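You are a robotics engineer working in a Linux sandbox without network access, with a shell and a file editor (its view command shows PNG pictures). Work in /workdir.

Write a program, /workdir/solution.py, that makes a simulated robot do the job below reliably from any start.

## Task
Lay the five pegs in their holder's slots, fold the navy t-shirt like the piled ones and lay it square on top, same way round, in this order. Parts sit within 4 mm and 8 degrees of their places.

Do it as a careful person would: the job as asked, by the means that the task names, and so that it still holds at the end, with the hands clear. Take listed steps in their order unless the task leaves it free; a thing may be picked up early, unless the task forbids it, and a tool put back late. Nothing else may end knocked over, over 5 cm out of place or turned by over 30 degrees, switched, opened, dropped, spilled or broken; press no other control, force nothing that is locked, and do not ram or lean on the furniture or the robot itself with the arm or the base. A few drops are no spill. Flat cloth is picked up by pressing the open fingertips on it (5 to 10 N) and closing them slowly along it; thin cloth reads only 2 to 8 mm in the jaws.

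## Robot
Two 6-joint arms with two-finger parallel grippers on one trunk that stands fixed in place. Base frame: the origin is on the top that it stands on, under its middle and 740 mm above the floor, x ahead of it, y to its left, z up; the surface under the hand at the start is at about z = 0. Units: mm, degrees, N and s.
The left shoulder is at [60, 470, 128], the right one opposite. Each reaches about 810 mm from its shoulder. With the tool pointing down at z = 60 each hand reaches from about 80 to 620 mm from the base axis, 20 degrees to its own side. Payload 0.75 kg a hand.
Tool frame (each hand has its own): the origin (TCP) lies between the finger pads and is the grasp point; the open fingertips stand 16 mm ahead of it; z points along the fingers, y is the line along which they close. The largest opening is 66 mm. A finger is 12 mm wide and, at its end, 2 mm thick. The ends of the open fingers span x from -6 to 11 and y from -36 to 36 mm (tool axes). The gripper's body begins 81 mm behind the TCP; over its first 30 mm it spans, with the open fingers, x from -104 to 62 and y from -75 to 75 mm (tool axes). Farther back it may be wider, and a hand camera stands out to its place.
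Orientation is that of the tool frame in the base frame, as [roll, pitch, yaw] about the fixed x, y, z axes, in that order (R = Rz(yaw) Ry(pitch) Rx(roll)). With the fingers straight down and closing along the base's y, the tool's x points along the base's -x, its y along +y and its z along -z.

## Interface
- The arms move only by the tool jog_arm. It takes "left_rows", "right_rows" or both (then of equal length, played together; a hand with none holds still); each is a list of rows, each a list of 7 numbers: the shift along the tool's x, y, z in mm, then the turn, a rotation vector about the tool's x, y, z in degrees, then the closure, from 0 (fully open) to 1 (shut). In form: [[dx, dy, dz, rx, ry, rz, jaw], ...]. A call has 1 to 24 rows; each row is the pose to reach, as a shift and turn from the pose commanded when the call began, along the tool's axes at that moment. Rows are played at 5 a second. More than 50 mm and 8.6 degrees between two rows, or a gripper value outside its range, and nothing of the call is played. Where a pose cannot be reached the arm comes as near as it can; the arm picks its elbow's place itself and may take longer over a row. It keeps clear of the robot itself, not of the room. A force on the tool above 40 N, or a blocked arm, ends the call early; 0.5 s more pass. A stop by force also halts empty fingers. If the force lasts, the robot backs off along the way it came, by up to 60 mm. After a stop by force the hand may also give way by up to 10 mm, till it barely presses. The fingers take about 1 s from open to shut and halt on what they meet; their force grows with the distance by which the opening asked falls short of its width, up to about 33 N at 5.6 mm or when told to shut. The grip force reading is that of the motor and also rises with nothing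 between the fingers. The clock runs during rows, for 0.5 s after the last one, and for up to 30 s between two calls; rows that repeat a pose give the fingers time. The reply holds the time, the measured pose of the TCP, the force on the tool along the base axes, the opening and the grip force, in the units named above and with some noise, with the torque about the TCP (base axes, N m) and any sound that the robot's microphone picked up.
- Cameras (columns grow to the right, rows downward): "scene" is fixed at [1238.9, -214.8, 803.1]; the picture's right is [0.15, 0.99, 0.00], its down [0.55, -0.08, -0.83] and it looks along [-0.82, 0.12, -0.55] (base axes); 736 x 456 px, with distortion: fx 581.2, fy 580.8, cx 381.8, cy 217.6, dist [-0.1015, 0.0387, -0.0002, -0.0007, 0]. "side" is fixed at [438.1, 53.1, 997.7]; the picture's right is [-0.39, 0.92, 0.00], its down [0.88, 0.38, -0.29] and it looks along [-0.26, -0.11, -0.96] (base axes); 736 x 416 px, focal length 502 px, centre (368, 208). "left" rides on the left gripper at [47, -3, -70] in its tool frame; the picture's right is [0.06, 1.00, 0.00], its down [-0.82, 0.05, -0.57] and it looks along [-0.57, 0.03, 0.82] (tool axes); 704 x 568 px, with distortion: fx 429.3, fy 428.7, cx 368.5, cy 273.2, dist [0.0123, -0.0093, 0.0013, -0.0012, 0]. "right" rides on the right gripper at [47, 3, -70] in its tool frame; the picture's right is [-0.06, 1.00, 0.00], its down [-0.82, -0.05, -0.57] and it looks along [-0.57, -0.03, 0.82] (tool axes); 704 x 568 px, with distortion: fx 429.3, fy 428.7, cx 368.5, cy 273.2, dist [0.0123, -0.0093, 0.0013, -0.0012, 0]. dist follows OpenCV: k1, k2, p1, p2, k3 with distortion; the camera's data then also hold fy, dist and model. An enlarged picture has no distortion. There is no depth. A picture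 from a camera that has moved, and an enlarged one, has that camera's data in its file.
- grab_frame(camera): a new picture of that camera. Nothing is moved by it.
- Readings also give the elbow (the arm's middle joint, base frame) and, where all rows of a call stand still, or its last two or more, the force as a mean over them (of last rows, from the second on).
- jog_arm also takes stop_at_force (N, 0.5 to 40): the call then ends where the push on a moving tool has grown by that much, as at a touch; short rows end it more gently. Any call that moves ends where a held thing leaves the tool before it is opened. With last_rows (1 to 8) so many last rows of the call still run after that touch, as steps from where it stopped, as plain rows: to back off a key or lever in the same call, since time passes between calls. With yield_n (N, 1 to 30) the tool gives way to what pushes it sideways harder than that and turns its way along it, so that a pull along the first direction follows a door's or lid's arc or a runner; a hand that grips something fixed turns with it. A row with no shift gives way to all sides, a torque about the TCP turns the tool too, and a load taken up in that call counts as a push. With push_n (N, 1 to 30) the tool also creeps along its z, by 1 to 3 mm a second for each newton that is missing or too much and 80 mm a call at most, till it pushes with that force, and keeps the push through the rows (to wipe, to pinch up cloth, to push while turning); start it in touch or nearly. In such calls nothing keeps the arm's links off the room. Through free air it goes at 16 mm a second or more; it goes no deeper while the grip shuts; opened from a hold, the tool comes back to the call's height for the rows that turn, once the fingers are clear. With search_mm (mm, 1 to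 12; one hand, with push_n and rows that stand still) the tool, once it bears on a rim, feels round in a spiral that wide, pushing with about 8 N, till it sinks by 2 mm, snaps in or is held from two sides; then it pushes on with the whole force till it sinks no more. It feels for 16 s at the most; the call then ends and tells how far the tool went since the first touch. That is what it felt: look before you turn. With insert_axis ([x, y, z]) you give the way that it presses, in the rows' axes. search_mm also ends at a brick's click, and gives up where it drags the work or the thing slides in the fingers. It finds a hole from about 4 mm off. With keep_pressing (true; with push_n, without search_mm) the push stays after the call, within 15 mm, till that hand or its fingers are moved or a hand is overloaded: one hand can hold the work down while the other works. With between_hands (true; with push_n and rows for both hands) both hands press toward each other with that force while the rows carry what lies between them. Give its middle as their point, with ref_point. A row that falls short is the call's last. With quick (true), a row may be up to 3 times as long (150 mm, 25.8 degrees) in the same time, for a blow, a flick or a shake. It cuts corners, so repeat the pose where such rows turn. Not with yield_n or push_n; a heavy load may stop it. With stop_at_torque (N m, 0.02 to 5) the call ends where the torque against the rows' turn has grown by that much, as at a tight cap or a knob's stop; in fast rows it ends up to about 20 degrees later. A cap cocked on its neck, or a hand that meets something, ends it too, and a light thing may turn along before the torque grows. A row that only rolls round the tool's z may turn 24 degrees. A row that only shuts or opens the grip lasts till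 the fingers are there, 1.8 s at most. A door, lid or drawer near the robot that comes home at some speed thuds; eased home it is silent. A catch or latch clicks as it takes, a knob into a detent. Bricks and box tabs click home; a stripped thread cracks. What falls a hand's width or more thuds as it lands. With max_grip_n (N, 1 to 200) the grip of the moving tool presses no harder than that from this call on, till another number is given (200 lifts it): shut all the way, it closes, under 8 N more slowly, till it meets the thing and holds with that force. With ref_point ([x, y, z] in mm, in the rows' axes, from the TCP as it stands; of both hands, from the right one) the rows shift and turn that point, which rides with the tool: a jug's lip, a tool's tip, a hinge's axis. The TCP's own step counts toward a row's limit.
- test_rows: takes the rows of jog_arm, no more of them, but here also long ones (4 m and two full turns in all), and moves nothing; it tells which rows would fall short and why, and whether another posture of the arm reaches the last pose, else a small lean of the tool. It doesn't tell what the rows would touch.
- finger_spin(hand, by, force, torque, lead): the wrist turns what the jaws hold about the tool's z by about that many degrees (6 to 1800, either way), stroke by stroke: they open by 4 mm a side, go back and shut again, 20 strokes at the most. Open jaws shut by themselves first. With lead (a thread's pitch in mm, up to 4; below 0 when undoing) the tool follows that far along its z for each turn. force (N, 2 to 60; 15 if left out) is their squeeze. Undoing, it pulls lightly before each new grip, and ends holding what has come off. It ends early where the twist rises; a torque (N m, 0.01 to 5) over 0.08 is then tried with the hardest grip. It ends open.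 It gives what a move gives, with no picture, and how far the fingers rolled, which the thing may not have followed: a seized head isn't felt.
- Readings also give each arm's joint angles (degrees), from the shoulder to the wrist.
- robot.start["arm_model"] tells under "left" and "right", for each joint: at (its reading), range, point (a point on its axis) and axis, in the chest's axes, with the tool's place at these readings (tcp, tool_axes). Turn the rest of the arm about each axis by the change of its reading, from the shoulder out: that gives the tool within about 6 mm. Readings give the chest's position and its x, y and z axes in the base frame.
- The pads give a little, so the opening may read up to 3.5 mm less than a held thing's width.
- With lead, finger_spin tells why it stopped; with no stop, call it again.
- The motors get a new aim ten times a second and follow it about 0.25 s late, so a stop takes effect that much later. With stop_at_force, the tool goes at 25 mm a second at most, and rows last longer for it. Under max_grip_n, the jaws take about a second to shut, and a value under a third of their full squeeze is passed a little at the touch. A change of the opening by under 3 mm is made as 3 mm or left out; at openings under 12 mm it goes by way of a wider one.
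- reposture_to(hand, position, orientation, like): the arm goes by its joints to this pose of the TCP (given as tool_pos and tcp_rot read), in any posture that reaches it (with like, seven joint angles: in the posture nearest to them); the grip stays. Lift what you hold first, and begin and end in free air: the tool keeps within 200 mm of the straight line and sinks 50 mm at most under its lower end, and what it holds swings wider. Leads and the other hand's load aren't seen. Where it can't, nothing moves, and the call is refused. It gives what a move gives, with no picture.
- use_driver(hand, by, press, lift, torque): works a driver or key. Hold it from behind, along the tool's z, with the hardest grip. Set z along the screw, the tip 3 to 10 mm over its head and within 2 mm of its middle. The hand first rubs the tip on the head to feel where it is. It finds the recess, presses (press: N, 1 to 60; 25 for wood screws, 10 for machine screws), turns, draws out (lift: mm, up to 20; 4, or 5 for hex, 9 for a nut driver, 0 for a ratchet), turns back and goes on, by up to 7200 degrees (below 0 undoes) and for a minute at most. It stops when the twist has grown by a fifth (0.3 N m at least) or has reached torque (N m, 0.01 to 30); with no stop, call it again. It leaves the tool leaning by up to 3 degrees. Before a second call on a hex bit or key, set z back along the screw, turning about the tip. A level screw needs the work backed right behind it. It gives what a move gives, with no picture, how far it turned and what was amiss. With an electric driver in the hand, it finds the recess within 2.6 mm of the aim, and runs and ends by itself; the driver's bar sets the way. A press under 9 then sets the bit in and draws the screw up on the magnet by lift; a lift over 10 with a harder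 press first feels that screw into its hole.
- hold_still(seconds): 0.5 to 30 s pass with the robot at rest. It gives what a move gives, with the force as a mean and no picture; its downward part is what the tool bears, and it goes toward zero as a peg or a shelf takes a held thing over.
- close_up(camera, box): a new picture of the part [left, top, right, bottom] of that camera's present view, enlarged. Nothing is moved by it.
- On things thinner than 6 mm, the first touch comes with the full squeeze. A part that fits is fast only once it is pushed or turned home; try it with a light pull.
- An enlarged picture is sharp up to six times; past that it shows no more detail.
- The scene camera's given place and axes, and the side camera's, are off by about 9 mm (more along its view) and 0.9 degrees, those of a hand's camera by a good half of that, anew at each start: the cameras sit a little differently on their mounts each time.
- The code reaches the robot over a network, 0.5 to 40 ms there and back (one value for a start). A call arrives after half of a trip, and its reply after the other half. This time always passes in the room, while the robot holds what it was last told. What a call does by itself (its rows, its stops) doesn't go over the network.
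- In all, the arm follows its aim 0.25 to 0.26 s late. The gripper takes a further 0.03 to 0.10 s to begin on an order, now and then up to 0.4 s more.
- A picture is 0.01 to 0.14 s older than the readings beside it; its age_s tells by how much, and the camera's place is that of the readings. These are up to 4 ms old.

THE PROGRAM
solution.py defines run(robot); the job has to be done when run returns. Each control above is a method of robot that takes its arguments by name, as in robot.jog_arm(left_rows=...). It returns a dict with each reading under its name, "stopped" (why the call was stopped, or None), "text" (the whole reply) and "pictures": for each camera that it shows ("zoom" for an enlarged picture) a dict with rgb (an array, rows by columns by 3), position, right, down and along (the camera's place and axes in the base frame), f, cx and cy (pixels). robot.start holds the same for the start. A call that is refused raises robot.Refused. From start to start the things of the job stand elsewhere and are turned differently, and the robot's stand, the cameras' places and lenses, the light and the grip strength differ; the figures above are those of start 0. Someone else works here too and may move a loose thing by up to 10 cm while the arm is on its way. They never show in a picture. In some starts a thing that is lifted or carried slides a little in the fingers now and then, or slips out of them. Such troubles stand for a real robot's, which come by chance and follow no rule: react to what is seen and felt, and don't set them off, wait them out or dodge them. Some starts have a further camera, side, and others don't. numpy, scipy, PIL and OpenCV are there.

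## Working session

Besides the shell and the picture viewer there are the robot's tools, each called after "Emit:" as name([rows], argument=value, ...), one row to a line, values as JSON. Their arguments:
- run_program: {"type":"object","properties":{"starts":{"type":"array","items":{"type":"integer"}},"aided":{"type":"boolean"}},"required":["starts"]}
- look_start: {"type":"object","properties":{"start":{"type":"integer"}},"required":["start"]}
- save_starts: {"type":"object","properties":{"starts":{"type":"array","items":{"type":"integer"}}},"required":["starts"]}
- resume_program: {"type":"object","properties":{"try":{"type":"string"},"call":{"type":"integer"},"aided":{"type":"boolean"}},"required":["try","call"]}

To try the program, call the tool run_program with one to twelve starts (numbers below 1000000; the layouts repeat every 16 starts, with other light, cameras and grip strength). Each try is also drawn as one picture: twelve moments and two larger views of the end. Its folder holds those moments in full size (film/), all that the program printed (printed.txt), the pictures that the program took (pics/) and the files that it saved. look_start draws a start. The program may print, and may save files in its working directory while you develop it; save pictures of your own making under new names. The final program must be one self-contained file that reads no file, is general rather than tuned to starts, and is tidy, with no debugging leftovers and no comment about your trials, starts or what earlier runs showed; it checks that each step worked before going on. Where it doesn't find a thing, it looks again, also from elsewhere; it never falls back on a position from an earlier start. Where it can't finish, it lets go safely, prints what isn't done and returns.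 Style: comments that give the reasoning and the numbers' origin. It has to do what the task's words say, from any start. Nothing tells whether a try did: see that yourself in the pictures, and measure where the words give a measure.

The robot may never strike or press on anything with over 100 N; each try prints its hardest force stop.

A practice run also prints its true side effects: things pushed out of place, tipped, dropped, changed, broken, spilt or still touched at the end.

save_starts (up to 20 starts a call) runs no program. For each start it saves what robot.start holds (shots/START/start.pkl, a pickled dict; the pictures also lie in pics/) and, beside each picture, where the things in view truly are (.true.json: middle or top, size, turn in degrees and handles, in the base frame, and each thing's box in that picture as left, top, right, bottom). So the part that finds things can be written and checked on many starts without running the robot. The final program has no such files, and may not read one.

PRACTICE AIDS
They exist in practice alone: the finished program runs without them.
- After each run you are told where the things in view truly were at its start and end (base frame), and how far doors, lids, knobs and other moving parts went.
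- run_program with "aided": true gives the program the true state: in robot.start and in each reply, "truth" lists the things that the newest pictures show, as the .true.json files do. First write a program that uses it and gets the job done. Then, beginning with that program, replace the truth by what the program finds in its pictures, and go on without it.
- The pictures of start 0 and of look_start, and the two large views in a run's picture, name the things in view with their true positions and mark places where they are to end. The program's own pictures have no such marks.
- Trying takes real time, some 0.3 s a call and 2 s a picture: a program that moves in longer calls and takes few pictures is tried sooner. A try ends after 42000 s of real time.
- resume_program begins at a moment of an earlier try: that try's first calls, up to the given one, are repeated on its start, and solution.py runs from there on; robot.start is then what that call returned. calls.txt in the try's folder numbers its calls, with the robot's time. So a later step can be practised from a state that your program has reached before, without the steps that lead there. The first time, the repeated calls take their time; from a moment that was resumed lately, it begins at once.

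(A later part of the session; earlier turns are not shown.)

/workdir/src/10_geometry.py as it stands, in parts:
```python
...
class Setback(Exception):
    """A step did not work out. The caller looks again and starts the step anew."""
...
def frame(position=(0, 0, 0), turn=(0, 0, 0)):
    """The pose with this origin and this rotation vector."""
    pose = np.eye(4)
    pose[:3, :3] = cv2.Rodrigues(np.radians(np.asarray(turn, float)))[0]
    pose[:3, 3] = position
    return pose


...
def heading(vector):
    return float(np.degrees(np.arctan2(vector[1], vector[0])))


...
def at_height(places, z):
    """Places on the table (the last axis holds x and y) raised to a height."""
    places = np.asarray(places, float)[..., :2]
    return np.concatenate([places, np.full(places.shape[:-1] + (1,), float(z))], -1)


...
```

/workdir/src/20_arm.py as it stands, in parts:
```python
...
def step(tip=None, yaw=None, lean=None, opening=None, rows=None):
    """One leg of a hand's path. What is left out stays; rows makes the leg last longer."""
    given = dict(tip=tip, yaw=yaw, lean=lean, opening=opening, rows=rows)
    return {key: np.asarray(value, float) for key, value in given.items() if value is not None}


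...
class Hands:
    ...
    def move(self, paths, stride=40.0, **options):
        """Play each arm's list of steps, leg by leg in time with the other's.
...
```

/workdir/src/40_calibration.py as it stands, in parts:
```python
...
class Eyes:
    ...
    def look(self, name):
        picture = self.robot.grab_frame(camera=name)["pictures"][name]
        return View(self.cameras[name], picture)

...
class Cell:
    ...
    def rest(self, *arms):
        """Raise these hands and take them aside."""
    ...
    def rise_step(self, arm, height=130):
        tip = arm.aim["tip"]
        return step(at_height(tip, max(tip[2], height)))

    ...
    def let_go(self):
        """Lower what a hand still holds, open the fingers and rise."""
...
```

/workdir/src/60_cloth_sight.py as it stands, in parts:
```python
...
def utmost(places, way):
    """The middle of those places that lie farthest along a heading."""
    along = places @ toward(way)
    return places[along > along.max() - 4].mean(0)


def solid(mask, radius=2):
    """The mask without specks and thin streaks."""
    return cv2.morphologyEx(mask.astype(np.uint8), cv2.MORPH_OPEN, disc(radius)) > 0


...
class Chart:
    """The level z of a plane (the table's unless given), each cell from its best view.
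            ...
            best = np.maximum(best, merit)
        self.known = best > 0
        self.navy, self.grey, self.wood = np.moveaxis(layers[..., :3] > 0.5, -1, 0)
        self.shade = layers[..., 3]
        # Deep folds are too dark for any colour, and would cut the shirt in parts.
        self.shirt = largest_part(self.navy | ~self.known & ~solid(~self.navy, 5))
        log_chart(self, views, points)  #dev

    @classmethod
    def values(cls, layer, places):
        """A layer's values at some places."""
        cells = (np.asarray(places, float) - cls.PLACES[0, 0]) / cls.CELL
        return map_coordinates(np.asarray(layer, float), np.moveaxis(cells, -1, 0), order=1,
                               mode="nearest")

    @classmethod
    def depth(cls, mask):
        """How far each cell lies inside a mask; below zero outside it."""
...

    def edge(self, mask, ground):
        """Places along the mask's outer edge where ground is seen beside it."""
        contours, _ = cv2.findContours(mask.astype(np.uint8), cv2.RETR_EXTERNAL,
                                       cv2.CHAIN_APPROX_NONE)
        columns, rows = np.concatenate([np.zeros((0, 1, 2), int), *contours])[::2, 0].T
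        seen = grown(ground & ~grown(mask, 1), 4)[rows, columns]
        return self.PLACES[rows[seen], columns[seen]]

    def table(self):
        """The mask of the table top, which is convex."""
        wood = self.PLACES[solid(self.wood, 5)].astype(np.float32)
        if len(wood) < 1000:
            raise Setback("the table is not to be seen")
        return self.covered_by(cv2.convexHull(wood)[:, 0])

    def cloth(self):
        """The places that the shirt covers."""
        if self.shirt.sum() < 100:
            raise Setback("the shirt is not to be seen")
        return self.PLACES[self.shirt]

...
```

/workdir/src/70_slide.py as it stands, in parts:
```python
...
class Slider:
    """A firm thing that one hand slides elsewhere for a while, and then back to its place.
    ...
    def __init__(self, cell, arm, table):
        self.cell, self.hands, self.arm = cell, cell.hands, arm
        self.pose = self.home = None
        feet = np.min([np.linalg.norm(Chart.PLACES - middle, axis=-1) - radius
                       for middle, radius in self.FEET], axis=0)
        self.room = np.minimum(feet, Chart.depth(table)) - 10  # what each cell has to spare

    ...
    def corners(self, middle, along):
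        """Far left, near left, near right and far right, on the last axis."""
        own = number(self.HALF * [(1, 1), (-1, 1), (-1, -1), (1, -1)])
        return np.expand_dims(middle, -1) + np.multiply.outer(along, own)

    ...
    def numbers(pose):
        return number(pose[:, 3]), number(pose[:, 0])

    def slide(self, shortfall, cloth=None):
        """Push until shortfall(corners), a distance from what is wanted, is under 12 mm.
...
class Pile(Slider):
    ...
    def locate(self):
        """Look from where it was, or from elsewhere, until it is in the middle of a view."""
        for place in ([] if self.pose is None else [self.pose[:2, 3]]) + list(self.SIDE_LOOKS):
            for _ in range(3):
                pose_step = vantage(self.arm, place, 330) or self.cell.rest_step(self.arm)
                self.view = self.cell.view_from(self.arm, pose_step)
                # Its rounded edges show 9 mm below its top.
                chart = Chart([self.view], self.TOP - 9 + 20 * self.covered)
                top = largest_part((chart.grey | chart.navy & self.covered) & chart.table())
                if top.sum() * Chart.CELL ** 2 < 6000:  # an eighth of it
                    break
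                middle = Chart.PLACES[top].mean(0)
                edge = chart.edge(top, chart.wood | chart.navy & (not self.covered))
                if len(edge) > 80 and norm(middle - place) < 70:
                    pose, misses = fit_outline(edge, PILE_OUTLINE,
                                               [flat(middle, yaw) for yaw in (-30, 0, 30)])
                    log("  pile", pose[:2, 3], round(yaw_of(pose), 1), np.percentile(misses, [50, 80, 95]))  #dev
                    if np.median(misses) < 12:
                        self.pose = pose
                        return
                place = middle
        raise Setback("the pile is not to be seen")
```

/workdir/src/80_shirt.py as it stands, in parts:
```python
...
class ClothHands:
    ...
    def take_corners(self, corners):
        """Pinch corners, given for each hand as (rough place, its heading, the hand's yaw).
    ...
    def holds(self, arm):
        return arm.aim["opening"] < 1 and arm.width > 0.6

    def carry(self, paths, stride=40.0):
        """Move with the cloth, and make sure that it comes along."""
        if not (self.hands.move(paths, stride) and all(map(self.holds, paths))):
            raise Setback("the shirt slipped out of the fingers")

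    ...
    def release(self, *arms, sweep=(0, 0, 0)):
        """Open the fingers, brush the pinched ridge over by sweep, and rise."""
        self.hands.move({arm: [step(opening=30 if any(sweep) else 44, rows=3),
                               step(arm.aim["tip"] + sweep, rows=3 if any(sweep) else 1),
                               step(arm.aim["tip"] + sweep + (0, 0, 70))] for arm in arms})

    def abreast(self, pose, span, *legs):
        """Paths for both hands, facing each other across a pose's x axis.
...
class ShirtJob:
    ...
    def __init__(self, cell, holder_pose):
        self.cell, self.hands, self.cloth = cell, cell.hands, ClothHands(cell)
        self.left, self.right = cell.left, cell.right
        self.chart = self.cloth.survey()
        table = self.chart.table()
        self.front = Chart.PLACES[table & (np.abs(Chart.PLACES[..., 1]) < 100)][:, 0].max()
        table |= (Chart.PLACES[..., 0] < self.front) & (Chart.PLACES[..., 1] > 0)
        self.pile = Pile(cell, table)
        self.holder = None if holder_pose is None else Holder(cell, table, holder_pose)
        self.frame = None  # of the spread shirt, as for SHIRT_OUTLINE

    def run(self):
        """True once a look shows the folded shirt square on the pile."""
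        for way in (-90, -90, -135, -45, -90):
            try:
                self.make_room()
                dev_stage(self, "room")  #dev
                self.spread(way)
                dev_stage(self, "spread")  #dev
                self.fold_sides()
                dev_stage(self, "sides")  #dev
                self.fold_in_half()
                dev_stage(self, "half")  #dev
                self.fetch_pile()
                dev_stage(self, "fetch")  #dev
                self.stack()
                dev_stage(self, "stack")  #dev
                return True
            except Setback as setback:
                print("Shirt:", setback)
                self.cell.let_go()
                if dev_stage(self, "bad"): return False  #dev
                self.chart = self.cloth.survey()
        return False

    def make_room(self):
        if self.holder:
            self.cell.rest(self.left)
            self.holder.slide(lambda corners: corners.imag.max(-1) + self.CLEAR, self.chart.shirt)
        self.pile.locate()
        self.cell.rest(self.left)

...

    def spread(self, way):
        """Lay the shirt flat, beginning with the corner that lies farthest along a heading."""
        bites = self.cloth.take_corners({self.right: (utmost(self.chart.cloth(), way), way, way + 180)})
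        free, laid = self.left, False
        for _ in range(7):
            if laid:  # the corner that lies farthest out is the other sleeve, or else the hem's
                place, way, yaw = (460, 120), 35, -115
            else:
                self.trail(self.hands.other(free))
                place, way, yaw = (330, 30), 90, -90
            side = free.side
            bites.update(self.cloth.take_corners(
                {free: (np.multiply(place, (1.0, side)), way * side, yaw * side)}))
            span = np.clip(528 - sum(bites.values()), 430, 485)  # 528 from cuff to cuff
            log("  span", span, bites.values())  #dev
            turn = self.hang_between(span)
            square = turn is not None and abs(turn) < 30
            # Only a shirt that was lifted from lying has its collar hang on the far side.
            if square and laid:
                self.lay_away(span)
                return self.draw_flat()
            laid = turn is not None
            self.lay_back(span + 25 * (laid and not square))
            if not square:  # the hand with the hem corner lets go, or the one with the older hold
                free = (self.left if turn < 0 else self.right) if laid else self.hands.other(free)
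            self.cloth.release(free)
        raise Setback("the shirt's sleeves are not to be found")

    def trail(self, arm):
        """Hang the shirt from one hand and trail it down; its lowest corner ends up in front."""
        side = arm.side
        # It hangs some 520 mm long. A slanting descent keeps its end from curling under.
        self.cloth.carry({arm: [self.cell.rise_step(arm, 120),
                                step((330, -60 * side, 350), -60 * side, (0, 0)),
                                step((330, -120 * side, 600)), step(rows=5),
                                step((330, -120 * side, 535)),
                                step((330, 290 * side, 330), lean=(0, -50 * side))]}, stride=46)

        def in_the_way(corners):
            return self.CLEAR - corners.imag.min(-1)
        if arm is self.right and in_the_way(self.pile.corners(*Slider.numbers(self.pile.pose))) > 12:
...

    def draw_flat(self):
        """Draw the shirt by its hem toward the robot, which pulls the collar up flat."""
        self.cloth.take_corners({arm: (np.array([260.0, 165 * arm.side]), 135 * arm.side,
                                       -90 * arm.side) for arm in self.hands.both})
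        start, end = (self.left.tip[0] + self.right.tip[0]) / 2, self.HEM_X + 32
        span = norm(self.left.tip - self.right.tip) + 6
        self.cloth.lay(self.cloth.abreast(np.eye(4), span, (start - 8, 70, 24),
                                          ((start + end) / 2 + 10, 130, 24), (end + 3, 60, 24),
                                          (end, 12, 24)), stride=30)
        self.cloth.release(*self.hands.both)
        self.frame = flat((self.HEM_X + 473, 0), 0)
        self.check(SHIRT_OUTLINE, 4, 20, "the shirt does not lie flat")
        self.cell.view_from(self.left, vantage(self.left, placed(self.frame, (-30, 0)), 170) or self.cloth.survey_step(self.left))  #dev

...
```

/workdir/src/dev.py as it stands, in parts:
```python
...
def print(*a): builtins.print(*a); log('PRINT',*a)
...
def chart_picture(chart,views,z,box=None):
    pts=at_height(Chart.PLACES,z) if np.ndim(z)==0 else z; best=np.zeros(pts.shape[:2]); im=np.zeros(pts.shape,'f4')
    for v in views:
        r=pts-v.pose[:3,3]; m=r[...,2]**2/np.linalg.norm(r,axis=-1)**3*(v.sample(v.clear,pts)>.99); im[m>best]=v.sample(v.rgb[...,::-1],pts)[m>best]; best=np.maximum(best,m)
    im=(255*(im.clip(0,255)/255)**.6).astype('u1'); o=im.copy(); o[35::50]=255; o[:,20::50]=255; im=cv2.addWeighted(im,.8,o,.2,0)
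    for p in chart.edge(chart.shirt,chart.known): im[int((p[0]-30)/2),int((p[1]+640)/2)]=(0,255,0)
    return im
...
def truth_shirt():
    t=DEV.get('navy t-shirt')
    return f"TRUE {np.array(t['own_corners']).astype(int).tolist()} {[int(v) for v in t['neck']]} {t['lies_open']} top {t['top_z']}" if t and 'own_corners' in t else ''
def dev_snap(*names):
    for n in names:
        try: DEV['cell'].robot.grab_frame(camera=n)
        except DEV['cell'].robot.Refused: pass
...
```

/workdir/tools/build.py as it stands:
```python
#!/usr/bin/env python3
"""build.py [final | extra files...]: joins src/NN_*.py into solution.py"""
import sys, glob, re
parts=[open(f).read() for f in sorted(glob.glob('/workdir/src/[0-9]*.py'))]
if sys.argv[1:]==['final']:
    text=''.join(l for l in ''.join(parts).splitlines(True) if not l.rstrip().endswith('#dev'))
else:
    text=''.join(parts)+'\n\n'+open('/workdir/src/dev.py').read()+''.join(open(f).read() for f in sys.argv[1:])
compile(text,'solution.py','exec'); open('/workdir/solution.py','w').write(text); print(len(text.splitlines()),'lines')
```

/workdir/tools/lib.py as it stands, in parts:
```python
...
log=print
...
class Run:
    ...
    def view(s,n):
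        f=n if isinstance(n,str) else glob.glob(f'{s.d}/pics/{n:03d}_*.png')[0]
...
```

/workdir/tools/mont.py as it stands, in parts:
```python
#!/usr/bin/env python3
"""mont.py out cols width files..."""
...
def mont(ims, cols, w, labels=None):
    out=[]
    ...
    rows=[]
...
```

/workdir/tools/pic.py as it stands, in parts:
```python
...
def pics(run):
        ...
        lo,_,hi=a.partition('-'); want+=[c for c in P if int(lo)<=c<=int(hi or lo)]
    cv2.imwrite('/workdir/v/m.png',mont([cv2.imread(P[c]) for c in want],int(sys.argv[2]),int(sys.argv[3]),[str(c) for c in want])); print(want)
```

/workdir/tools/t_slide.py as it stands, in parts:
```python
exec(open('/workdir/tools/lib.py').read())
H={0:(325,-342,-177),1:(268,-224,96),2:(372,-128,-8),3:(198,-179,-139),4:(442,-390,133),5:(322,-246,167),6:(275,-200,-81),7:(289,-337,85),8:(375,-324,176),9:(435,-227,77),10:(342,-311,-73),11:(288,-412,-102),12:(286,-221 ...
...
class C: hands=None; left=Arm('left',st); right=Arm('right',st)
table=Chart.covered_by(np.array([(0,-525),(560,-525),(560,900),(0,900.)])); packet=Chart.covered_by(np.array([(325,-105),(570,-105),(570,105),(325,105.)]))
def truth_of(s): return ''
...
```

```bash
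cd /workdir && cat > tools/t_hang.py <<'EOF'
exec(open('/workdir/tools/lib.py').read())
from pic import pics
ims=[];lab=[]
def kind(l):
    c=np.array(eval(l[l.index('TRUE')+5:l.index(']]')+2])); o=np.argsort(-c[:,2])[:2]; o=sorted(o,key=lambda i:-c[i,1]); return '-'.join(['H1','H2','S2','S1'][i] for i in o)
for r in sys.argv[1:]:
    P=pics(r); L=open(f'/workdir/runs/{r}/log.txt').read().split('\n')
    R=Run(r,os.path.basename(sorted(glob.glob(f'/workdir/runs/{r}/*.pkl'))[-1])[:-4])
    for i,l in enumerate(L):
        if l.startswith('HANG'):
            c=int(L[i-1].split()[1]); v=R.view(P[c]); plane=frame((250,0,0),(0,-90,0)); ch=Chart([v],0,plane); p=ch.cloth(); low=p[p[:,0]<310]
            band=lambda z:(np.abs(p[:,0]-z)<1.5).sum()*2
            print(r,c,kind(l),'area',len(p)*4//1000,'low',len(low)*4//1000,'y',low[:,1].mean().round(),'sd',low[:,1].std().round(),'bottom',p[:,0].min(),'top',p[np.abs(p[:,1])<60][:,0].max(),'widths',[band(z) for z in (300,250,200,150,100)],l.split()[1:3])
            ims.append(chart_picture(ch,[v],carry(plane,at_height(Chart.PLACES,0)))[::-1,320-190:320+190][90:]); lab.append(f'{r[4:]} {c} {kind(l)}')
cv2.imwrite('/workdir/v/m.png',mont(ims,4,450,lab))
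EOF
python3 tools/t_hang.py 036_start1 038_start8 038_start10
```

```text
036_start1 240 S2-S1 area 96 low 39 y -88.0 sd 79.0 bottom 106.0 top 448.0 widths [np.int64(318), np.int64(262), np.int64(244), np.int64(32), np.int64(0)] ['-125', '10.5']
036_start1 256 S2-H1 area 84 low 44 y 13.0 sd 88.0 bottom 108.0 top 376.0 widths [np.int64(374), np.int64(202), np.int64(246), np.int64(130), np.int64(0)] ['131', '20.1']
036_start1 269 S2-H1 area 94 low 60 y 5.0 sd 96.0 bottom 62.0 top 372.0 widths [np.int64(406), np.int64(320), np.int64(268), np.int64(228), np.int64(152)] ['131', '6.4']
036_start1 282 S2-S1 area 134 low 95 y -27.0 sd 102.0 bottom 30.0 top 398.0 widths [np.int64(350), np.int64(336), np.int64(350), np.int64(346), np.int64(348)] ['3', '4.7']
038_start8 214 H2-S1 area 82 low 43 y 11.0 sd 90.0 bottom 138.0 top 368.0 widths [np.int64(342), np.int64(318), np.int64(276), np.int64(32), np.int64(0)] ['-146', '9.4']
038_start8 228 S2-S1 area 121 low 70 y 31.0 sd 98.0 bottom 38.0 top 422.0 widths [np.int64(346), np.int64(344), np.int64(314), np.int64(262), np.int64(192)] ['-140', '12.1']
038_start8 242 S2-S1 area 140 low 91 y 23.0 sd 99.0 bottom 30.0 top 414.0 widths [np.int64(360), np.int64(340), np.int64(340), np.int64(340), np.int64(340)] ['-6', '4.4']
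038_start8 253 S2-H1 area 99 low 51 y -15.0 sd 80.0 bottom 70.0 top 414.0 widths [np.int64(350), np.int64(282), np.int64(244), np.int64(176), np.int64(100)] ['127', '13.4']
038_start8 267 S2-H1 area 112 low 63 y 1.0 sd 96.0 bottom 76.0 top 394.0 widths [np.int64(410), np.int64(346), np.int64(270), np.int64(246), np.int64(130)] ['140', '8.0']
038_start8 278 S2-S1 area 138 low 91 y 3.0 sd 98.0 bottom 30.0 top 408.0 widths [np.int64(338), np.int64(340), np.int64(340), np.int64(338), np.int64(338)] ['-4', '3.8']
038_start10 269 H2-S1 area 65 low 24 y 7.0 sd 96.0 bottom 170.0 top 372.0 widths [np.int64(358), np.int64(228), np.int64(50), np.int64(0), np.int64(0)] ['168', '15.1']
038_start10 286 H2-S1 area 102 low 77 y 12.0 sd 103.0 bottom 50.0 top 346.0 widths [np.int64(376), np.int64(384), np.int64(346), np.int64(294), np.int64(228)] ['-141', '8.6']
038_start10 297 S2-S1 area 142 low 101 y 33.0 sd 107.0 bottom 30.0 top 402.0 widths [np.int64(374), np.int64(366), np.int64(364), np.int64(364), np.int64(356)] ['-9', '6.7']
```

View /workdir/v/m.png

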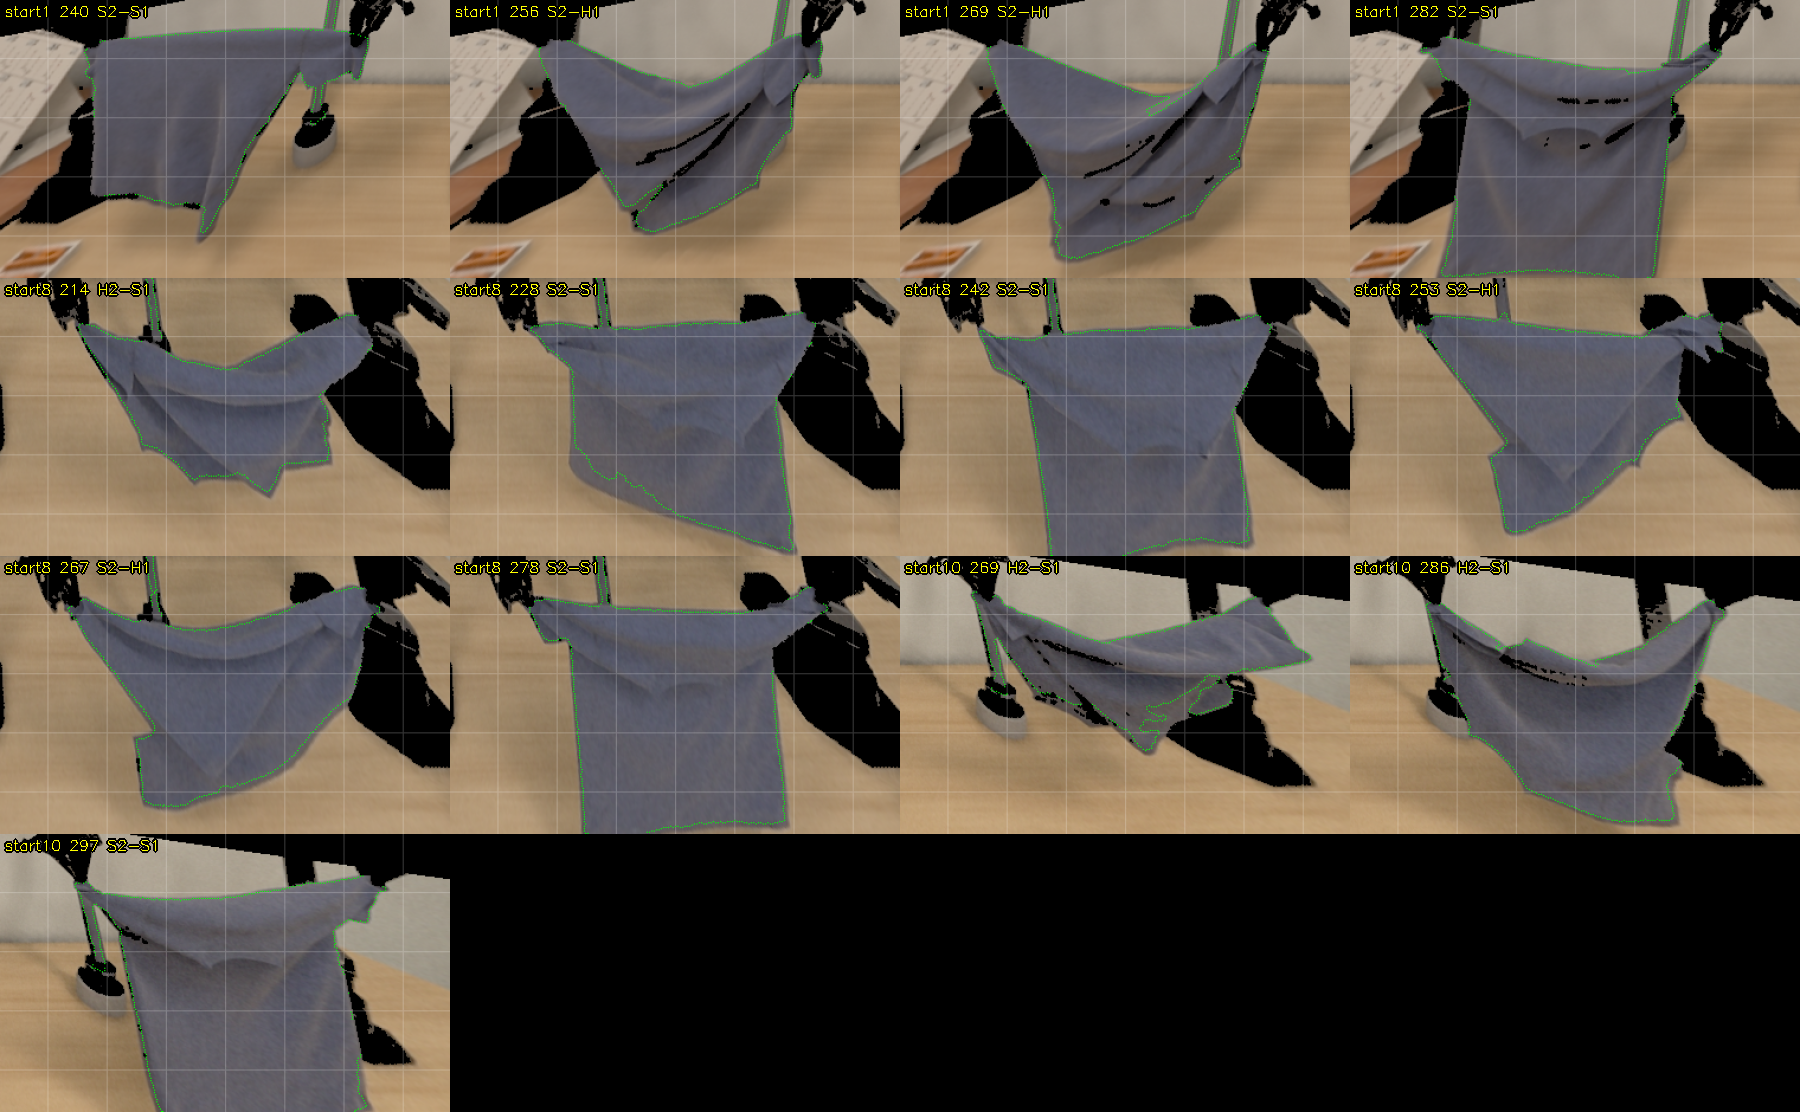

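```bash
cd /workdir && python3 tools/mont.py v/m.png 1 1460 runs/038_start8/chart_180_01.jpg runs/038_start10/chart_236_01.jpg 2>&1 | tail -1; ls runs/038_start10/*01.jpg; grep -n "n=2[01] [lr]" runs/036_start1/log.txt | tail -4 | cut -c1-150;  grep -n "n=2[0-9] [lr]\|n=1[5-9] [lr]" runs/025_start0/log.txt | tail -8 | cut -c1-150; cat exp/e11.py 2>/dev/null | head -40
```

```text
runs/038_start10/chart_236_01.jpg
52:    t=430.1 w=506 #257 n=21 l tip=[170.  225.1  52.2] miss=[0.  1.5 2.2] F=[0.8 0.7 1.5] w=4.0
53:    t=430.1 w=506 #257 n=21 r tip=[ 166.1 -223.4   46.8] miss=[-3.9  0.1 -3.2] F=[ 0.7 -0.4  1.7] w=3.8
71:    t=465.8 w=722 #270 n=21 l tip=[169.  240.1  46.2] miss=[-1.   0.8 -3.8] F=[1.4 0.2 0.5] w=3.2
72:    t=465.8 w=722 #270 n=21 r tip=[ 166.2 -237.2   47.3] miss=[-3.8  2.1 -2.7] F=[0.6 0.7 1.5] w=3.6
11:    t=343.8 w=168 #204 n=19 l tip=[252.9 343.2 398.3] miss=[ 2.9 -1.8 -1.7] F=[ 2.  -0.8  2.3] w=3.1
12:    t=343.8 w=168 #204 n=19 r tip=[ 249.8 -108.6  393.9] miss=[-0.2  6.4 -6.1] F=[3.9 3.1 3.3] w=3.1
18:    t=347.6 w=199 #207 n=16 l tip=[520.2 345.   21. ] miss=[ 0.2  0.  -4. ] F=[ 1.4 -0.2  0.9] w=3.1
19:    t=347.6 w=199 #207 n=16 r tip=[ 514.2 -109.3   21.3] miss=[-5.8  5.7 -3.7] F=[ 0.3 -0.2  1. ] w=3.1
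def main(robot):
    boot(robot,'025_start0/s3')
    pinch({L:((256,222),-90),R:((262,-63),90)},opening=44,high=80)
    yl,yr=L.tip[1]+3,R.tip[1]-3
    mv({a:[step((250,y,70)),step((200,y,130)),step((125,y,60)),step((122,y,12))] for a,y in((L,yl),(R,yr))},stride=30)
    holding(L,R); snap('scene'); save('s1')
    release(L,R,opening=44); mv({a:[cell.rest_step(a)] for a in(L,R)},stride=48)
    snap('scene','side'); save('s2')
```

View /workdir/v/m.png

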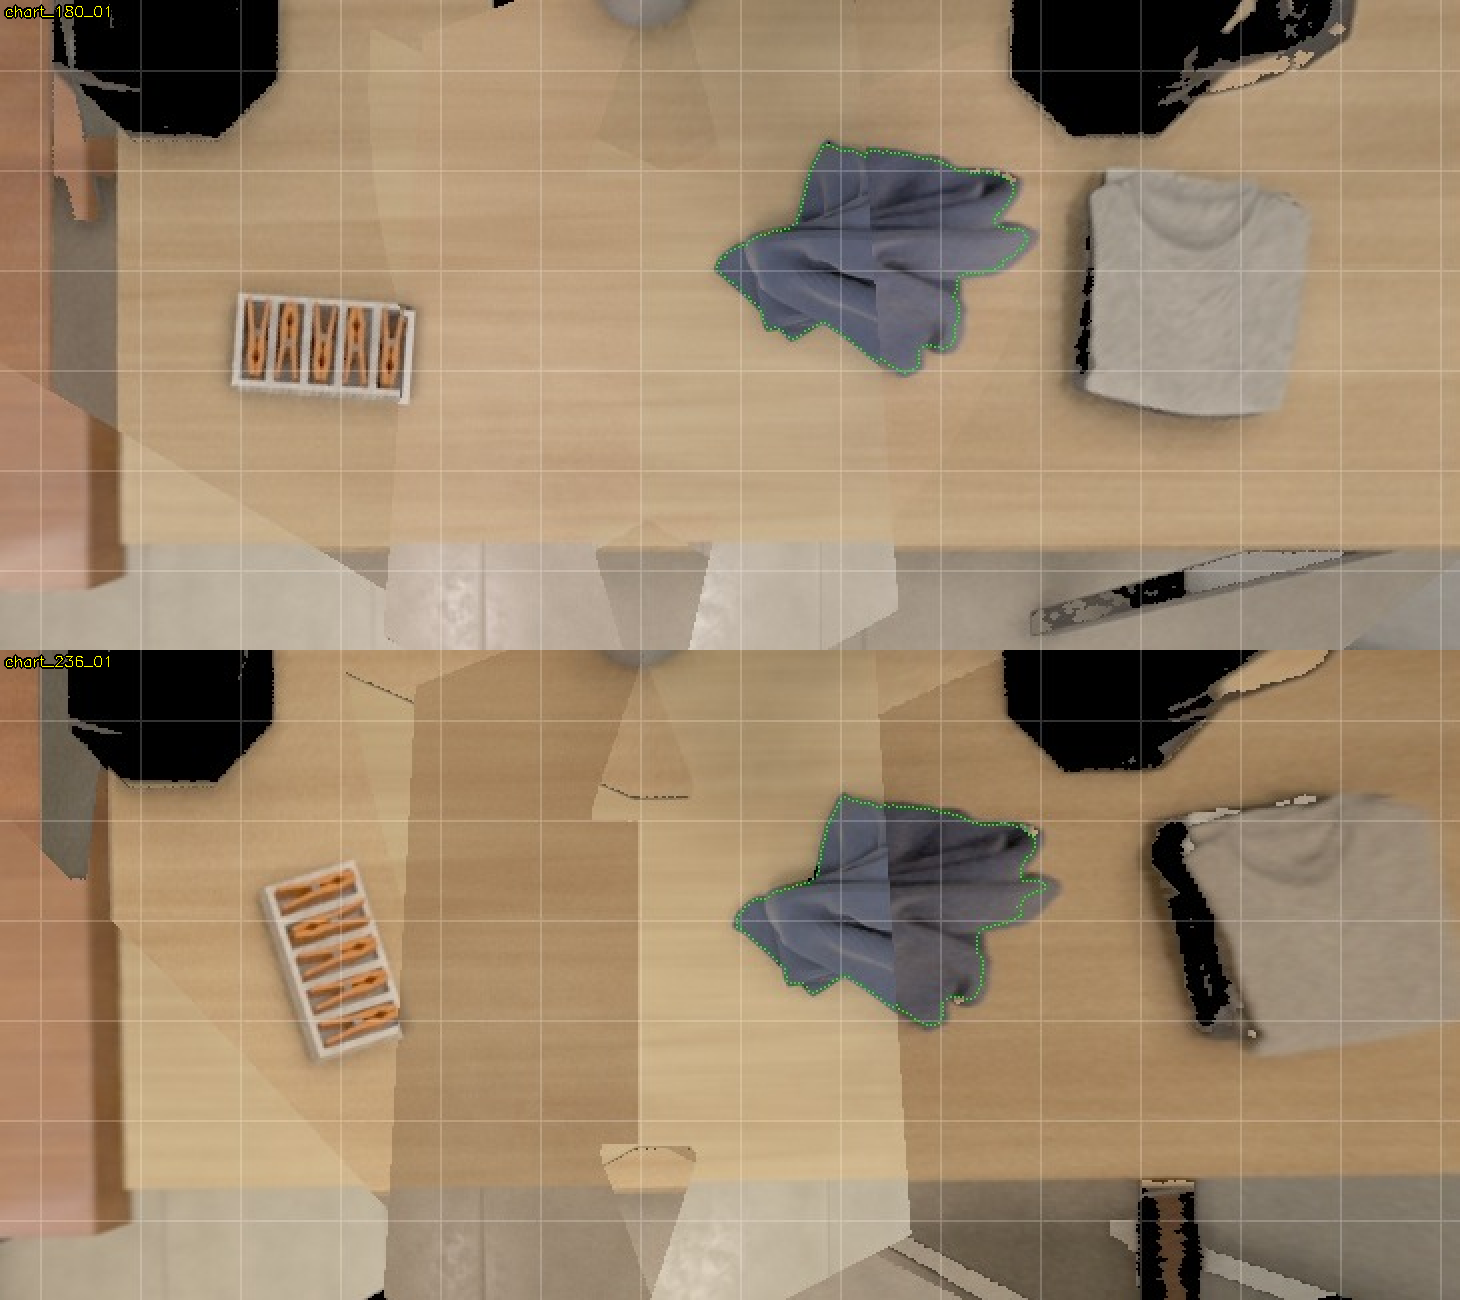

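```bash
cd /workdir && python3 - <<'EOF'
p='src/60_cloth_sight.py'; s=open(p).read()
a=s.index('    def table(self):'); b=s.index('    def cloth(self):')
s=s[:a]+'''    def table(self):
        """The mask of the table top, from its front and right edges; the others are far off."""
        wood = solid(self.wood, 5)
        if wood.sum() < 1000:
            raise Setback("the table is not to be seen")
        x, y = np.moveaxis(self.PLACES, -1, 0)
        # Wooden furniture beside the table, and what stands on it, spoil some of the lines.
        front = np.median((x * wood).max(0)[wood.any(0)])
        right = np.percentile((y * wood).min(1)[wood.any(1)], 65)
        return (x < front) & (y > right)

'''+s[b:]
a=s.index('    @classmethod\n    def covered_by'); b=s.index('    def edge(self, mask')
s=s[:a]+s[b:]
open(p,'w').write(s)

p='src/70_slide.py'; s=open(p).read()
s=s.replace('''        self.cell, self.hands, self.arm = cell, cell.hands, arm
''','''        self.cell, self.hands, self.arm, self.table = cell, cell.hands, arm, table
''')
s=s.replace("& chart.table())","& self.table)")
open(p,'w').write(s)

p='src/80_shirt.py'; s=open(p).read()
s=s.replace('''        self.front = Chart.PLACES[table & (np.abs(Chart.PLACES[..., 1]) < 100)][:, 0].max()
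        table |= (Chart.PLACES[..., 0] < self.front) & (Chart.PLACES[..., 1] > 0)
''','''        self.front = Chart.PLACES[table][:, 0].max()
        log("table", self.front, Chart.PLACES[table][:, 1].min())  #dev
''')
a=s.index('    def spread(self, way):'); b=s.index('    def draw_flat(self):')
s=s[:a]+'''    def spread(self, way):
        """Lay the shirt flat, beginning with the corner that lies farthest along a heading.

        That corner and the one that hangs lowest from it span a diagonal. Laid down from
        there, the shirt shows the other sleeve, which then takes the hem corner's turn.
        """
        bites = self.cloth.take_corners({self.right: (utmost(self.chart.cloth(), way), way, way + 180)})
        self.trail()
        free, corner = self.left, (np.array([330.0, 30]), 90, -90)
        for regrips in range(5):
            bites.update(self.cloth.take_corners({free: corner}))
            span = np.clip(528 - sum(bites.values()), 430, 485)  # 528 from cuff to cuff
            log("  span", span, bites.values())  #dev
            at_hem = self.hang_between(span)
            # Only a shirt that was lifted from lying has its collar hang on the far side.
            if regrips and not at_hem:
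                self.lay_away(span)
                return self.draw_flat()
            self.lay_back(span + 25 * bool(at_hem))
            free = at_hem or free
            self.cloth.release(free)
            corner = (np.array([460.0, 120 * free.side]), 35 * free.side, -115 * free.side)
        raise Setback("the shirt's sleeves are not to be found")

    def trail(self):
        """Hang the shirt from the right hand and trail it down; its lowest corner ends up left."""
        # It hangs some 520 mm long. A slanting descent keeps its end from curling under.
        self.cloth.carry({self.right: [
            self.cell.rise_step(self.right, 120), step((330, 60, 350), 60, (0, 0)),
            step((330, 120, 600)), step(rows=5), step((330, 120, 535)),
            step((330, -290, 330), lean=(0, 50))]}, stride=46)

        def in_the_way(corners):
            return self.CLEAR - corners.imag.min(-1)
        if in_the_way(self.pile.corners(*Slider.numbers(self.pile.pose))) > 12:
            self.pile.slide(in_the_way, Chart([self.cell.eyes.look("scene")]).shirt)

    def hang_between(self, span):
        """Stretch the shirt between the hands. Returns the hand that has a hem corner, if any."""
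        x, z = 250, 420  # the hem hangs 370 mm below the sleeves
        paths = self.cloth.abreast(np.eye(4), span, (x + 40, z, 30), (x, z, 30))
        self.cloth.carry({arm: [step(arm.tip + (0, 0, 40)), *path, step(rows=2)]
                          for arm, path in paths.items()}, stride=46)
        # From both sleeves it shows 135 thousand mm2, less while it swings; else 65 to 110.
        for _ in range(3):
            self.cloth.carry({arm: [step(rows=2)] for arm in paths})
            places = Chart([self.cell.eyes.look("scene")], 0, frame((x, 0, 0), (0, -90, 0))).cloth()
            area = (places[:, 0] < z).sum() * Chart.CELL ** 2
            log("HANG", round(area / 1e3), utmost(places, 180), truth_shirt())  #dev
            if area > 124e3:
                return None
            if area < 90e3:
                break
        # The free sleeve hangs lowest, below the hem corner of its own side.
        lowest = places[places[:, 0] < places[:, 0].min() + 30]
        return self.left if lowest[:, 1].mean() > 0 else self.right

    def lay_back(self, span):
        """Lay the hanging shirt toward the robot."""
        paths = self.cloth.abreast(np.eye(4), span, (480, 400, 40), (480, 380, 40), (170, 50, 30))
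        paths[self.left][1]["rows"] = 4
        self.cloth.carry(paths, stride=43)

    def lay_away(self, span):
        """Lay it away from the robot, hem first, with the collar over the table's edge.

        That keeps the collar from being tucked under. The hands come back before they let
        go, since more than the collar's weight would pull the shirt off the table.
        """
        beyond = self.front + 20
        self.cloth.carry(self.cloth.abreast(np.eye(4), span, (200, 385, 30), (250, 340, 30),
                                            (beyond - 20, 190, 30), (beyond, 140, 30),
                                            (beyond, 65, 30), (self.front - 50, 22, 30)))
        dev_snap("scene")  #dev
        self.cloth.release(*self.hands.both)

'''+s[b:]
s=s.replace("np.array([260.0, 165 * arm.side])","np.array([self.front - 310, 165 * arm.side])")
s=s.replace('''                self.cell.let_go()
                if dev_stage''','''                self.put_down()
                if dev_stage''')
s=s.replace('''    def make_room(self):
''','''    def put_down(self):
        """Lay down what is still held, well away from the table's edge and from the pile."""
        holding = [arm for arm in self.hands.both if self.cloth.holds(arm)]
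        for arm in self.hands.both:
            if arm not in holding:
                self.cloth.release(arm)
                self.cell.rest(arm)
        if holding:
            spots = {arm: (340, 110 * arm.side * (len(holding) - 1)) for arm in holding}
            self.hands.move({arm: [self.cell.rise_step(arm, 200), step(at_height(spot, 280)),
                                   step(at_height(spot, 70))] for arm, spot in spots.items()})
            self.cloth.release(*holding)

    def make_room(self):
''')
open(p,'w').write(s)
s=open('tools/t_slide.py').read()
s=s.replace("table=Chart.covered_by","Chart.covered_by=lambda c:cv2.fillPoly(np.zeros(Chart.PLACES.shape[:2],'u1'),[np.round((c-Chart.PLACES[0,0])/2).astype('i4')[:,::-1]],1)>0\ntable=Chart.covered_by",1); open('tools/t_slide.py','w').write(s)
EOF
cat > /tmp/t.py <<'EOF'
exec(open('/workdir/tools/lib.py').read())
from pic import pics
for r,st,cs in (('038_start8','room',(178,179,180)),('038_start10','room',(234,235,236)),('035_start1','room',None),('037_start0','sides',None)):
    P=pics(r); R=Run(r,st); cs=cs or sorted(P)[:3]; c=Chart([R.view(P[k]) for k in cs]); t=Chart.PLACES[c.table()]; print(r,cs,t.max(0),t.min(0))
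EOF
python3 /tmp/t.py
```

```text
038_start8 (178, 179, 180) [576. 818.] [  30. -522.]
038_start10 (234, 235, 236) [558. 818.] [  30. -518.]
035_start1 [205, 206, 207] [566. 818.] [  30. -518.]
037_start0 [223, 224, 225] [560. 818.] [  30. -526.]
```

```bash
cd /workdir && cat > tools/lg.sh <<'EOF'
#!/bin/bash
# lg.sh RUN [from-pattern]: the log without moves (but with stops)
sed -n "/${2:-SAVED state}/,\$p" /workdir/runs/$1/log.txt | grep -v "^friction\|^    pic\|^SAVED" | awk '!/^    t=/ || /!!/' | sed 's/array//g; s/dict_values//g; s/  */ /g' | cut -c1-${CUT:-220}
EOF
chmod +x tools/lg.sh; python3 tools/build.py
```

```text
2234 lines
```

Emit:
run_program(starts=[11,12], aided=true)

```text
start 11: the program ran to its end; ended at 419 s after 257 calls; force stops 0; side effects: none; picture: runs/039_start11/film.png
truly, at the start (base frame, mm): peg holder middle [288.0, -412.0, 8.0], turned -102.0 degrees; line peg middle [442.0, -335.0, 8.0], turned 163.0 degrees; line peg middle [452.0, -61.0, 8.0], turned 118.0 degrees; line peg middle [371.0, -181.0, 8.0], turned 142.0 degrees; line peg middle [470.0, -215.0, 8.0], turned 125.0 degrees; line peg middle [242.0, -109.0, 8.0], turned -26.0 degrees; navy t-shirt middle [326.0, 178.0, 26.0], its own corners (two of the hem, then the upper outer ends) [[375.0, 211.0, 6.0], [359.0, 160.0, 2.0], [310.0, 209.0, 1.0], [356.0, 35.0, 7.0]], the middle of its top edge [294.0, 132.0, 2.0], 20% lying open
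truly, at the end (base frame, mm): peg holder middle [289.0, -412.0, 8.0], turned -99.0 degrees; line peg middle [356.0, -422.0, 14.0], turned -100.0 degrees; line peg middle [221.0, -401.0, 14.0], turned 81.0 degrees; line peg middle [324.0, -416.0, 14.0], turned -99.0 degrees; line peg middle [290.0, -413.0, 14.0], turned 80.0 degrees; line peg middle [257.0, -407.0, 14.0], turned 80.0 degrees; navy t-shirt middle [290.0, 27.0, 17.0], its own corners (two of the hem, then the upper outer ends) [[322.0, -79.0, 17.0], [406.0, 41.0, 2.0], [165.0, 150.0, 1.0], [483.0, 77.0, 1.0]], the middle of its top edge [271.0, 0.0, 29.0], 28% lying open; piled t-shirt middle [343.0, 490.0, 31.0], turned 114.0 degrees; piled t-shirt middle [331.0, 491.0, 10.0], turned 111.0 degrees
Shirt: the shirt's sleeves are not to be found
Not done: folding the shirt and laying it on the pile

start 12: the program ran to its end; ended at 416 s after 260 calls; force stops 0; side effects: none; picture: runs/039_start12/film.png
truly, at the start (base frame, mm): peg holder middle [286.0, -221.0, 8.0], turned 95.0 degrees; line peg middle [286.0, -103.0, 8.0], turned 159.0 degrees; line peg middle [514.0, 51.0, 8.0], turned 88.0 degrees; line peg middle [387.0, -89.0, 8.0], turned 150.0 degrees; line peg middle [495.0, -49.0, 8.0], turned -74.0 degrees; line peg middle [403.0, 5.0, 8.0], turned 151.0 degrees; navy t-shirt middle [341.0, 284.0, 26.0], its own corners (two of the hem, then the upper outer ends) [[398.0, 302.0, 6.0], [368.0, 258.0, 2.0], [334.0, 318.0, 1.0], [330.0, 139.0, 7.0]], the middle of its top edge [298.0, 250.0, 2.0], 20% lying open
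truly, at the end (base frame, mm): peg holder middle [294.0, -214.0, 8.0], turned 92.0 degrees; line peg middle [262.0, -216.0, 14.0], turned -87.0 degrees; line peg middle [327.0, -214.0, 14.0], turned 92.0 degrees; line peg middle [228.0, -218.0, 14.0], turned -86.0 degrees; line peg middle [360.0, -212.0, 14.0], turned -89.0 degrees; line peg middle [294.0, -215.0, 14.0], turned -88.0 degrees; navy t-shirt middle [341.0, 284.0, 26.0], its own corners (two of the hem, then the upper outer ends) [[398.0, 302.0, 6.0], [368.0, 258.0, 2.0], [334.0, 318.0, 1.0], [330.0, 139.0, 7.0]], the middle of its top edge [298.0, 250.0, 2.0], 20% lying open; piled t-shirt middle [337.0, 583.0, 31.0], turned 71.0 degrees; piled t-shirt middle [330.0, 593.0, 10.0], turned 69.0 degrees
Shirt: the right hand cannot reach the shirt
Not done: folding the shirt and laying it on the pile
```

```bash
cd /workdir; for r in 039_start11 039_start12; do echo == $r; tools/lg.sh $r; done
```

```text
== 039_start11
table 572.0 -624.0
 slide holder [ 289.8 -414.2] 80.0 -57 TRUE (289,-412,-99)
 pile [352.3 489.2] 21.3 [1.2 2.5 4.2]
==== DONE room t 269.3 w 265
 corner right [369.5 33.1] [367. 35.1] TRUE [[375, 211, 6], [359, 160, 2], [310, 209, 1], [356, 35, 7]] [294, 132, 2] 0.2 top 80.0
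 pinch [('right', 3.3, ([370.3, 70.2, 9.6]), ([2.3, 4.2]), 24)]
 corner left [330. 30.] [ 315.9 -163.1] TRUE [[354, -302, 131], [346, -293, 4], [331, -157, 3], [311, -310, 333]] [299, -314, 100] 0.12 top 345.0
 corner left [ 315.9 -163.1] [ 317.9 -163.1] TRUE [[355, -304, 131], [349, -296, 5], [331, -157, 3], [311, -310, 333]] [300, -316, 100] 0.12 top 345.0
 pinch [('left', 3.4, ([ 320.4, -178.6, 7. ]), ([ 2.4, -4.6]), 34)]
 span 477.0902485535073 ([35.232516537820864, 15.677234908671837])
HANG 137 [ 33.9 163.8] TRUE [[252, -154, 60], [262, 181, 59], [246, 254, 415], [242, -264, 427]] [217, 7, 325] 0.14 top 438.0
 corner left [460. 120.] [477.9 166. ] TRUE [[471, -163, 3], [459, 177, 2], [140, 254, 6], [162, -269, 55]] [167, 3, 2] 0.75 top 67.0
 pinch [('left', 6.6, ([462.1, 145.5, 6.1]), ([ 4.1, -2.5]), 24)]
 span 466.9183041272682 ([35.232516537820864, 25.84917933491095])
HANG 89 [128.4 144.6] TRUE [[258, 50, 168], [246, 244, 414], [221, 150, 104], [243, -259, 427]] [238, -115, 192] 0.16 top 437.0
 corner left [460. 120.] [428.9 147.5] TRUE [[371, 44, 7], [160, 267, 4], [428, 144, 7], [162, -274, 55]] [329, -122, 2] 0.54 top 65.0
 pinch [('left', 3.6, ([411.4, 136.3, 5.3]), ([ 5.4, -1.7]), 24)]
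 span 471.92685885844855 ([35.232516537820864, 20.840624603730607])
HANG 119 [ 53.5 138.4] TRUE [[230, -187, 78], [257, 147, 66], [247, 248, 412], [241, -260, 427]] [257, -11, 304] 0.14 top 437.0
HANG 120 [57.7 99.2] TRUE [[235, -187, 78], [251, 148, 65], [247, 248, 412], [241, -261, 427]] [256, -11, 304] 0.14 top 437.0
HANG 120 [ 57.6 106.7] TRUE [[233, -187, 78], [251, 148, 65], [247, 248, 412], [241, -261, 427]] [256, -11, 304] 0.14 top 437.0
 corner left [460. 120.] [460.2 147.6] TRUE [[450, -196, 2], [449, 139, 2], [169, 240, 4], [160, -278, 54]] [239, -20, 6] 0.65 top 65.0
 pinch [('left', 4.8, ([444.8, 133.5, 5.1]), ([ 6.8, -4.5]), 24)]
 span 471.89306297888766 ([35.232516537820864, 20.874420483291487])
HANG 62 [123.5 121. ] TRUE [[268, 37, 170], [247, 242, 412], [208, 125, 93], [240, -260, 427]] [219, -6, 325] 0.18 top 438.0
 corner left [460. 120.] [406.5 88.2] TRUE [[372, 39, 2], [156, 252, 2], [405, 78, 4], [159, -277, 55]] [173, -19, 2] 0.37 top 66.0
 corner left [406.5 88.2] [406.8 86.8] TRUE [[372, 39, 2], [156, 252, 2], [405, 78, 4], [159, -277, 54]] [173, -19, 2] 0.37 top 66.0
 pinch [('left', 3.4, ([388.3, 84.2, 5.7]), ([ 2.3, -1.8]), 24)]
 span 474.1516930726184 ([35.232516537820864, 18.615790389560765])
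HANG 104 [ 79.4 113.7] TRUE [[211, -196, 148], [243, 135, 78], [254, 243, 401], [240, -260, 424]] [230, -15, 320] 0.15 top 437.0
HANG 105 [ 77.9 113.2] TRUE [[220, -199, 147], [243, 135, 78], [253, 243, 401], [240, -260, 424]] [230, -15, 319] 0.14 top 437.0
HANG 105 [ 77.3 112.6] TRUE [[220, -200, 147], [244, 135, 77], [254, 243, 400], [239, -261, 424]] [230, -16, 319] 0.14 top 437.0
PRINT Shirt: the shirt's sleeves are not to be found
==== DONE bad t 415.4 w 1291
PRINT Not done: folding the shirt and laying it on the pile
== 039_start12
table 576.0 -522.0
 slide holder [ 294.1 -215.2] 92.5 132 TRUE (290,-213,93)
 stroke 2 [ 300.2 -355. ] 92
 slide holder [ 302.2 -359.7] 92.1 -13 TRUE (300,-359,93)
 pile [351.2 584. ] -19.7 [1.7 2.8 4. ]
==== DONE room t 385.7 w 374
 corner right [347.3 135.3] [350.3 141.4] TRUE [[398, 302, 6], [368, 258, 2], [334, 318, 1], [330, 139, 7]] [298, 250, 2] 0.2 top 80.0
PRINT Shirt: the right hand cannot reach the shirt
==== DONE bad t 397.8 w 382
 slide holder [ 302.2 -359.9] 92.1 141 TRUE (300,-359,93)
 stroke 0 [ 297. -220.] 92
 slide holder [ 298.2 -214.9] 92.2 0 TRUE (294,-214,92)
PRINT Not done: folding the shirt and laying it on the pile
```

```bash
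cd /workdir && cat > tools/hangs.py <<'EOF'
#!/usr/bin/env python3
"""hangs.py run first-call [cam] [cols] [width]: pictures of one camera from a call on"""
import sys,cv2
sys.path.insert(0,'/workdir/tools')
from mont import mont
from pic import pics
a=sys.argv+[None]*4; P=pics(a[1]); lo,_,hi=a[2].partition('-'); cs=[c for c in P if int(lo)<=c<=int(hi or 9999) and (a[3] or 'scene') in P[c]]
cv2.imwrite('/workdir/v/m.png',mont([cv2.imread(P[c]) for c in cs],int(a[4] or 4),int(a[5] or 460),[str(c) for c in cs])); print(cs)
EOF
python3 tools/hangs.py 039_start11 160
```

```text
[163, 171, 181, 184, 191, 196, 203, 208, 215, 217, 219, 224, 231, 236, 239, 246, 248, 250]
```

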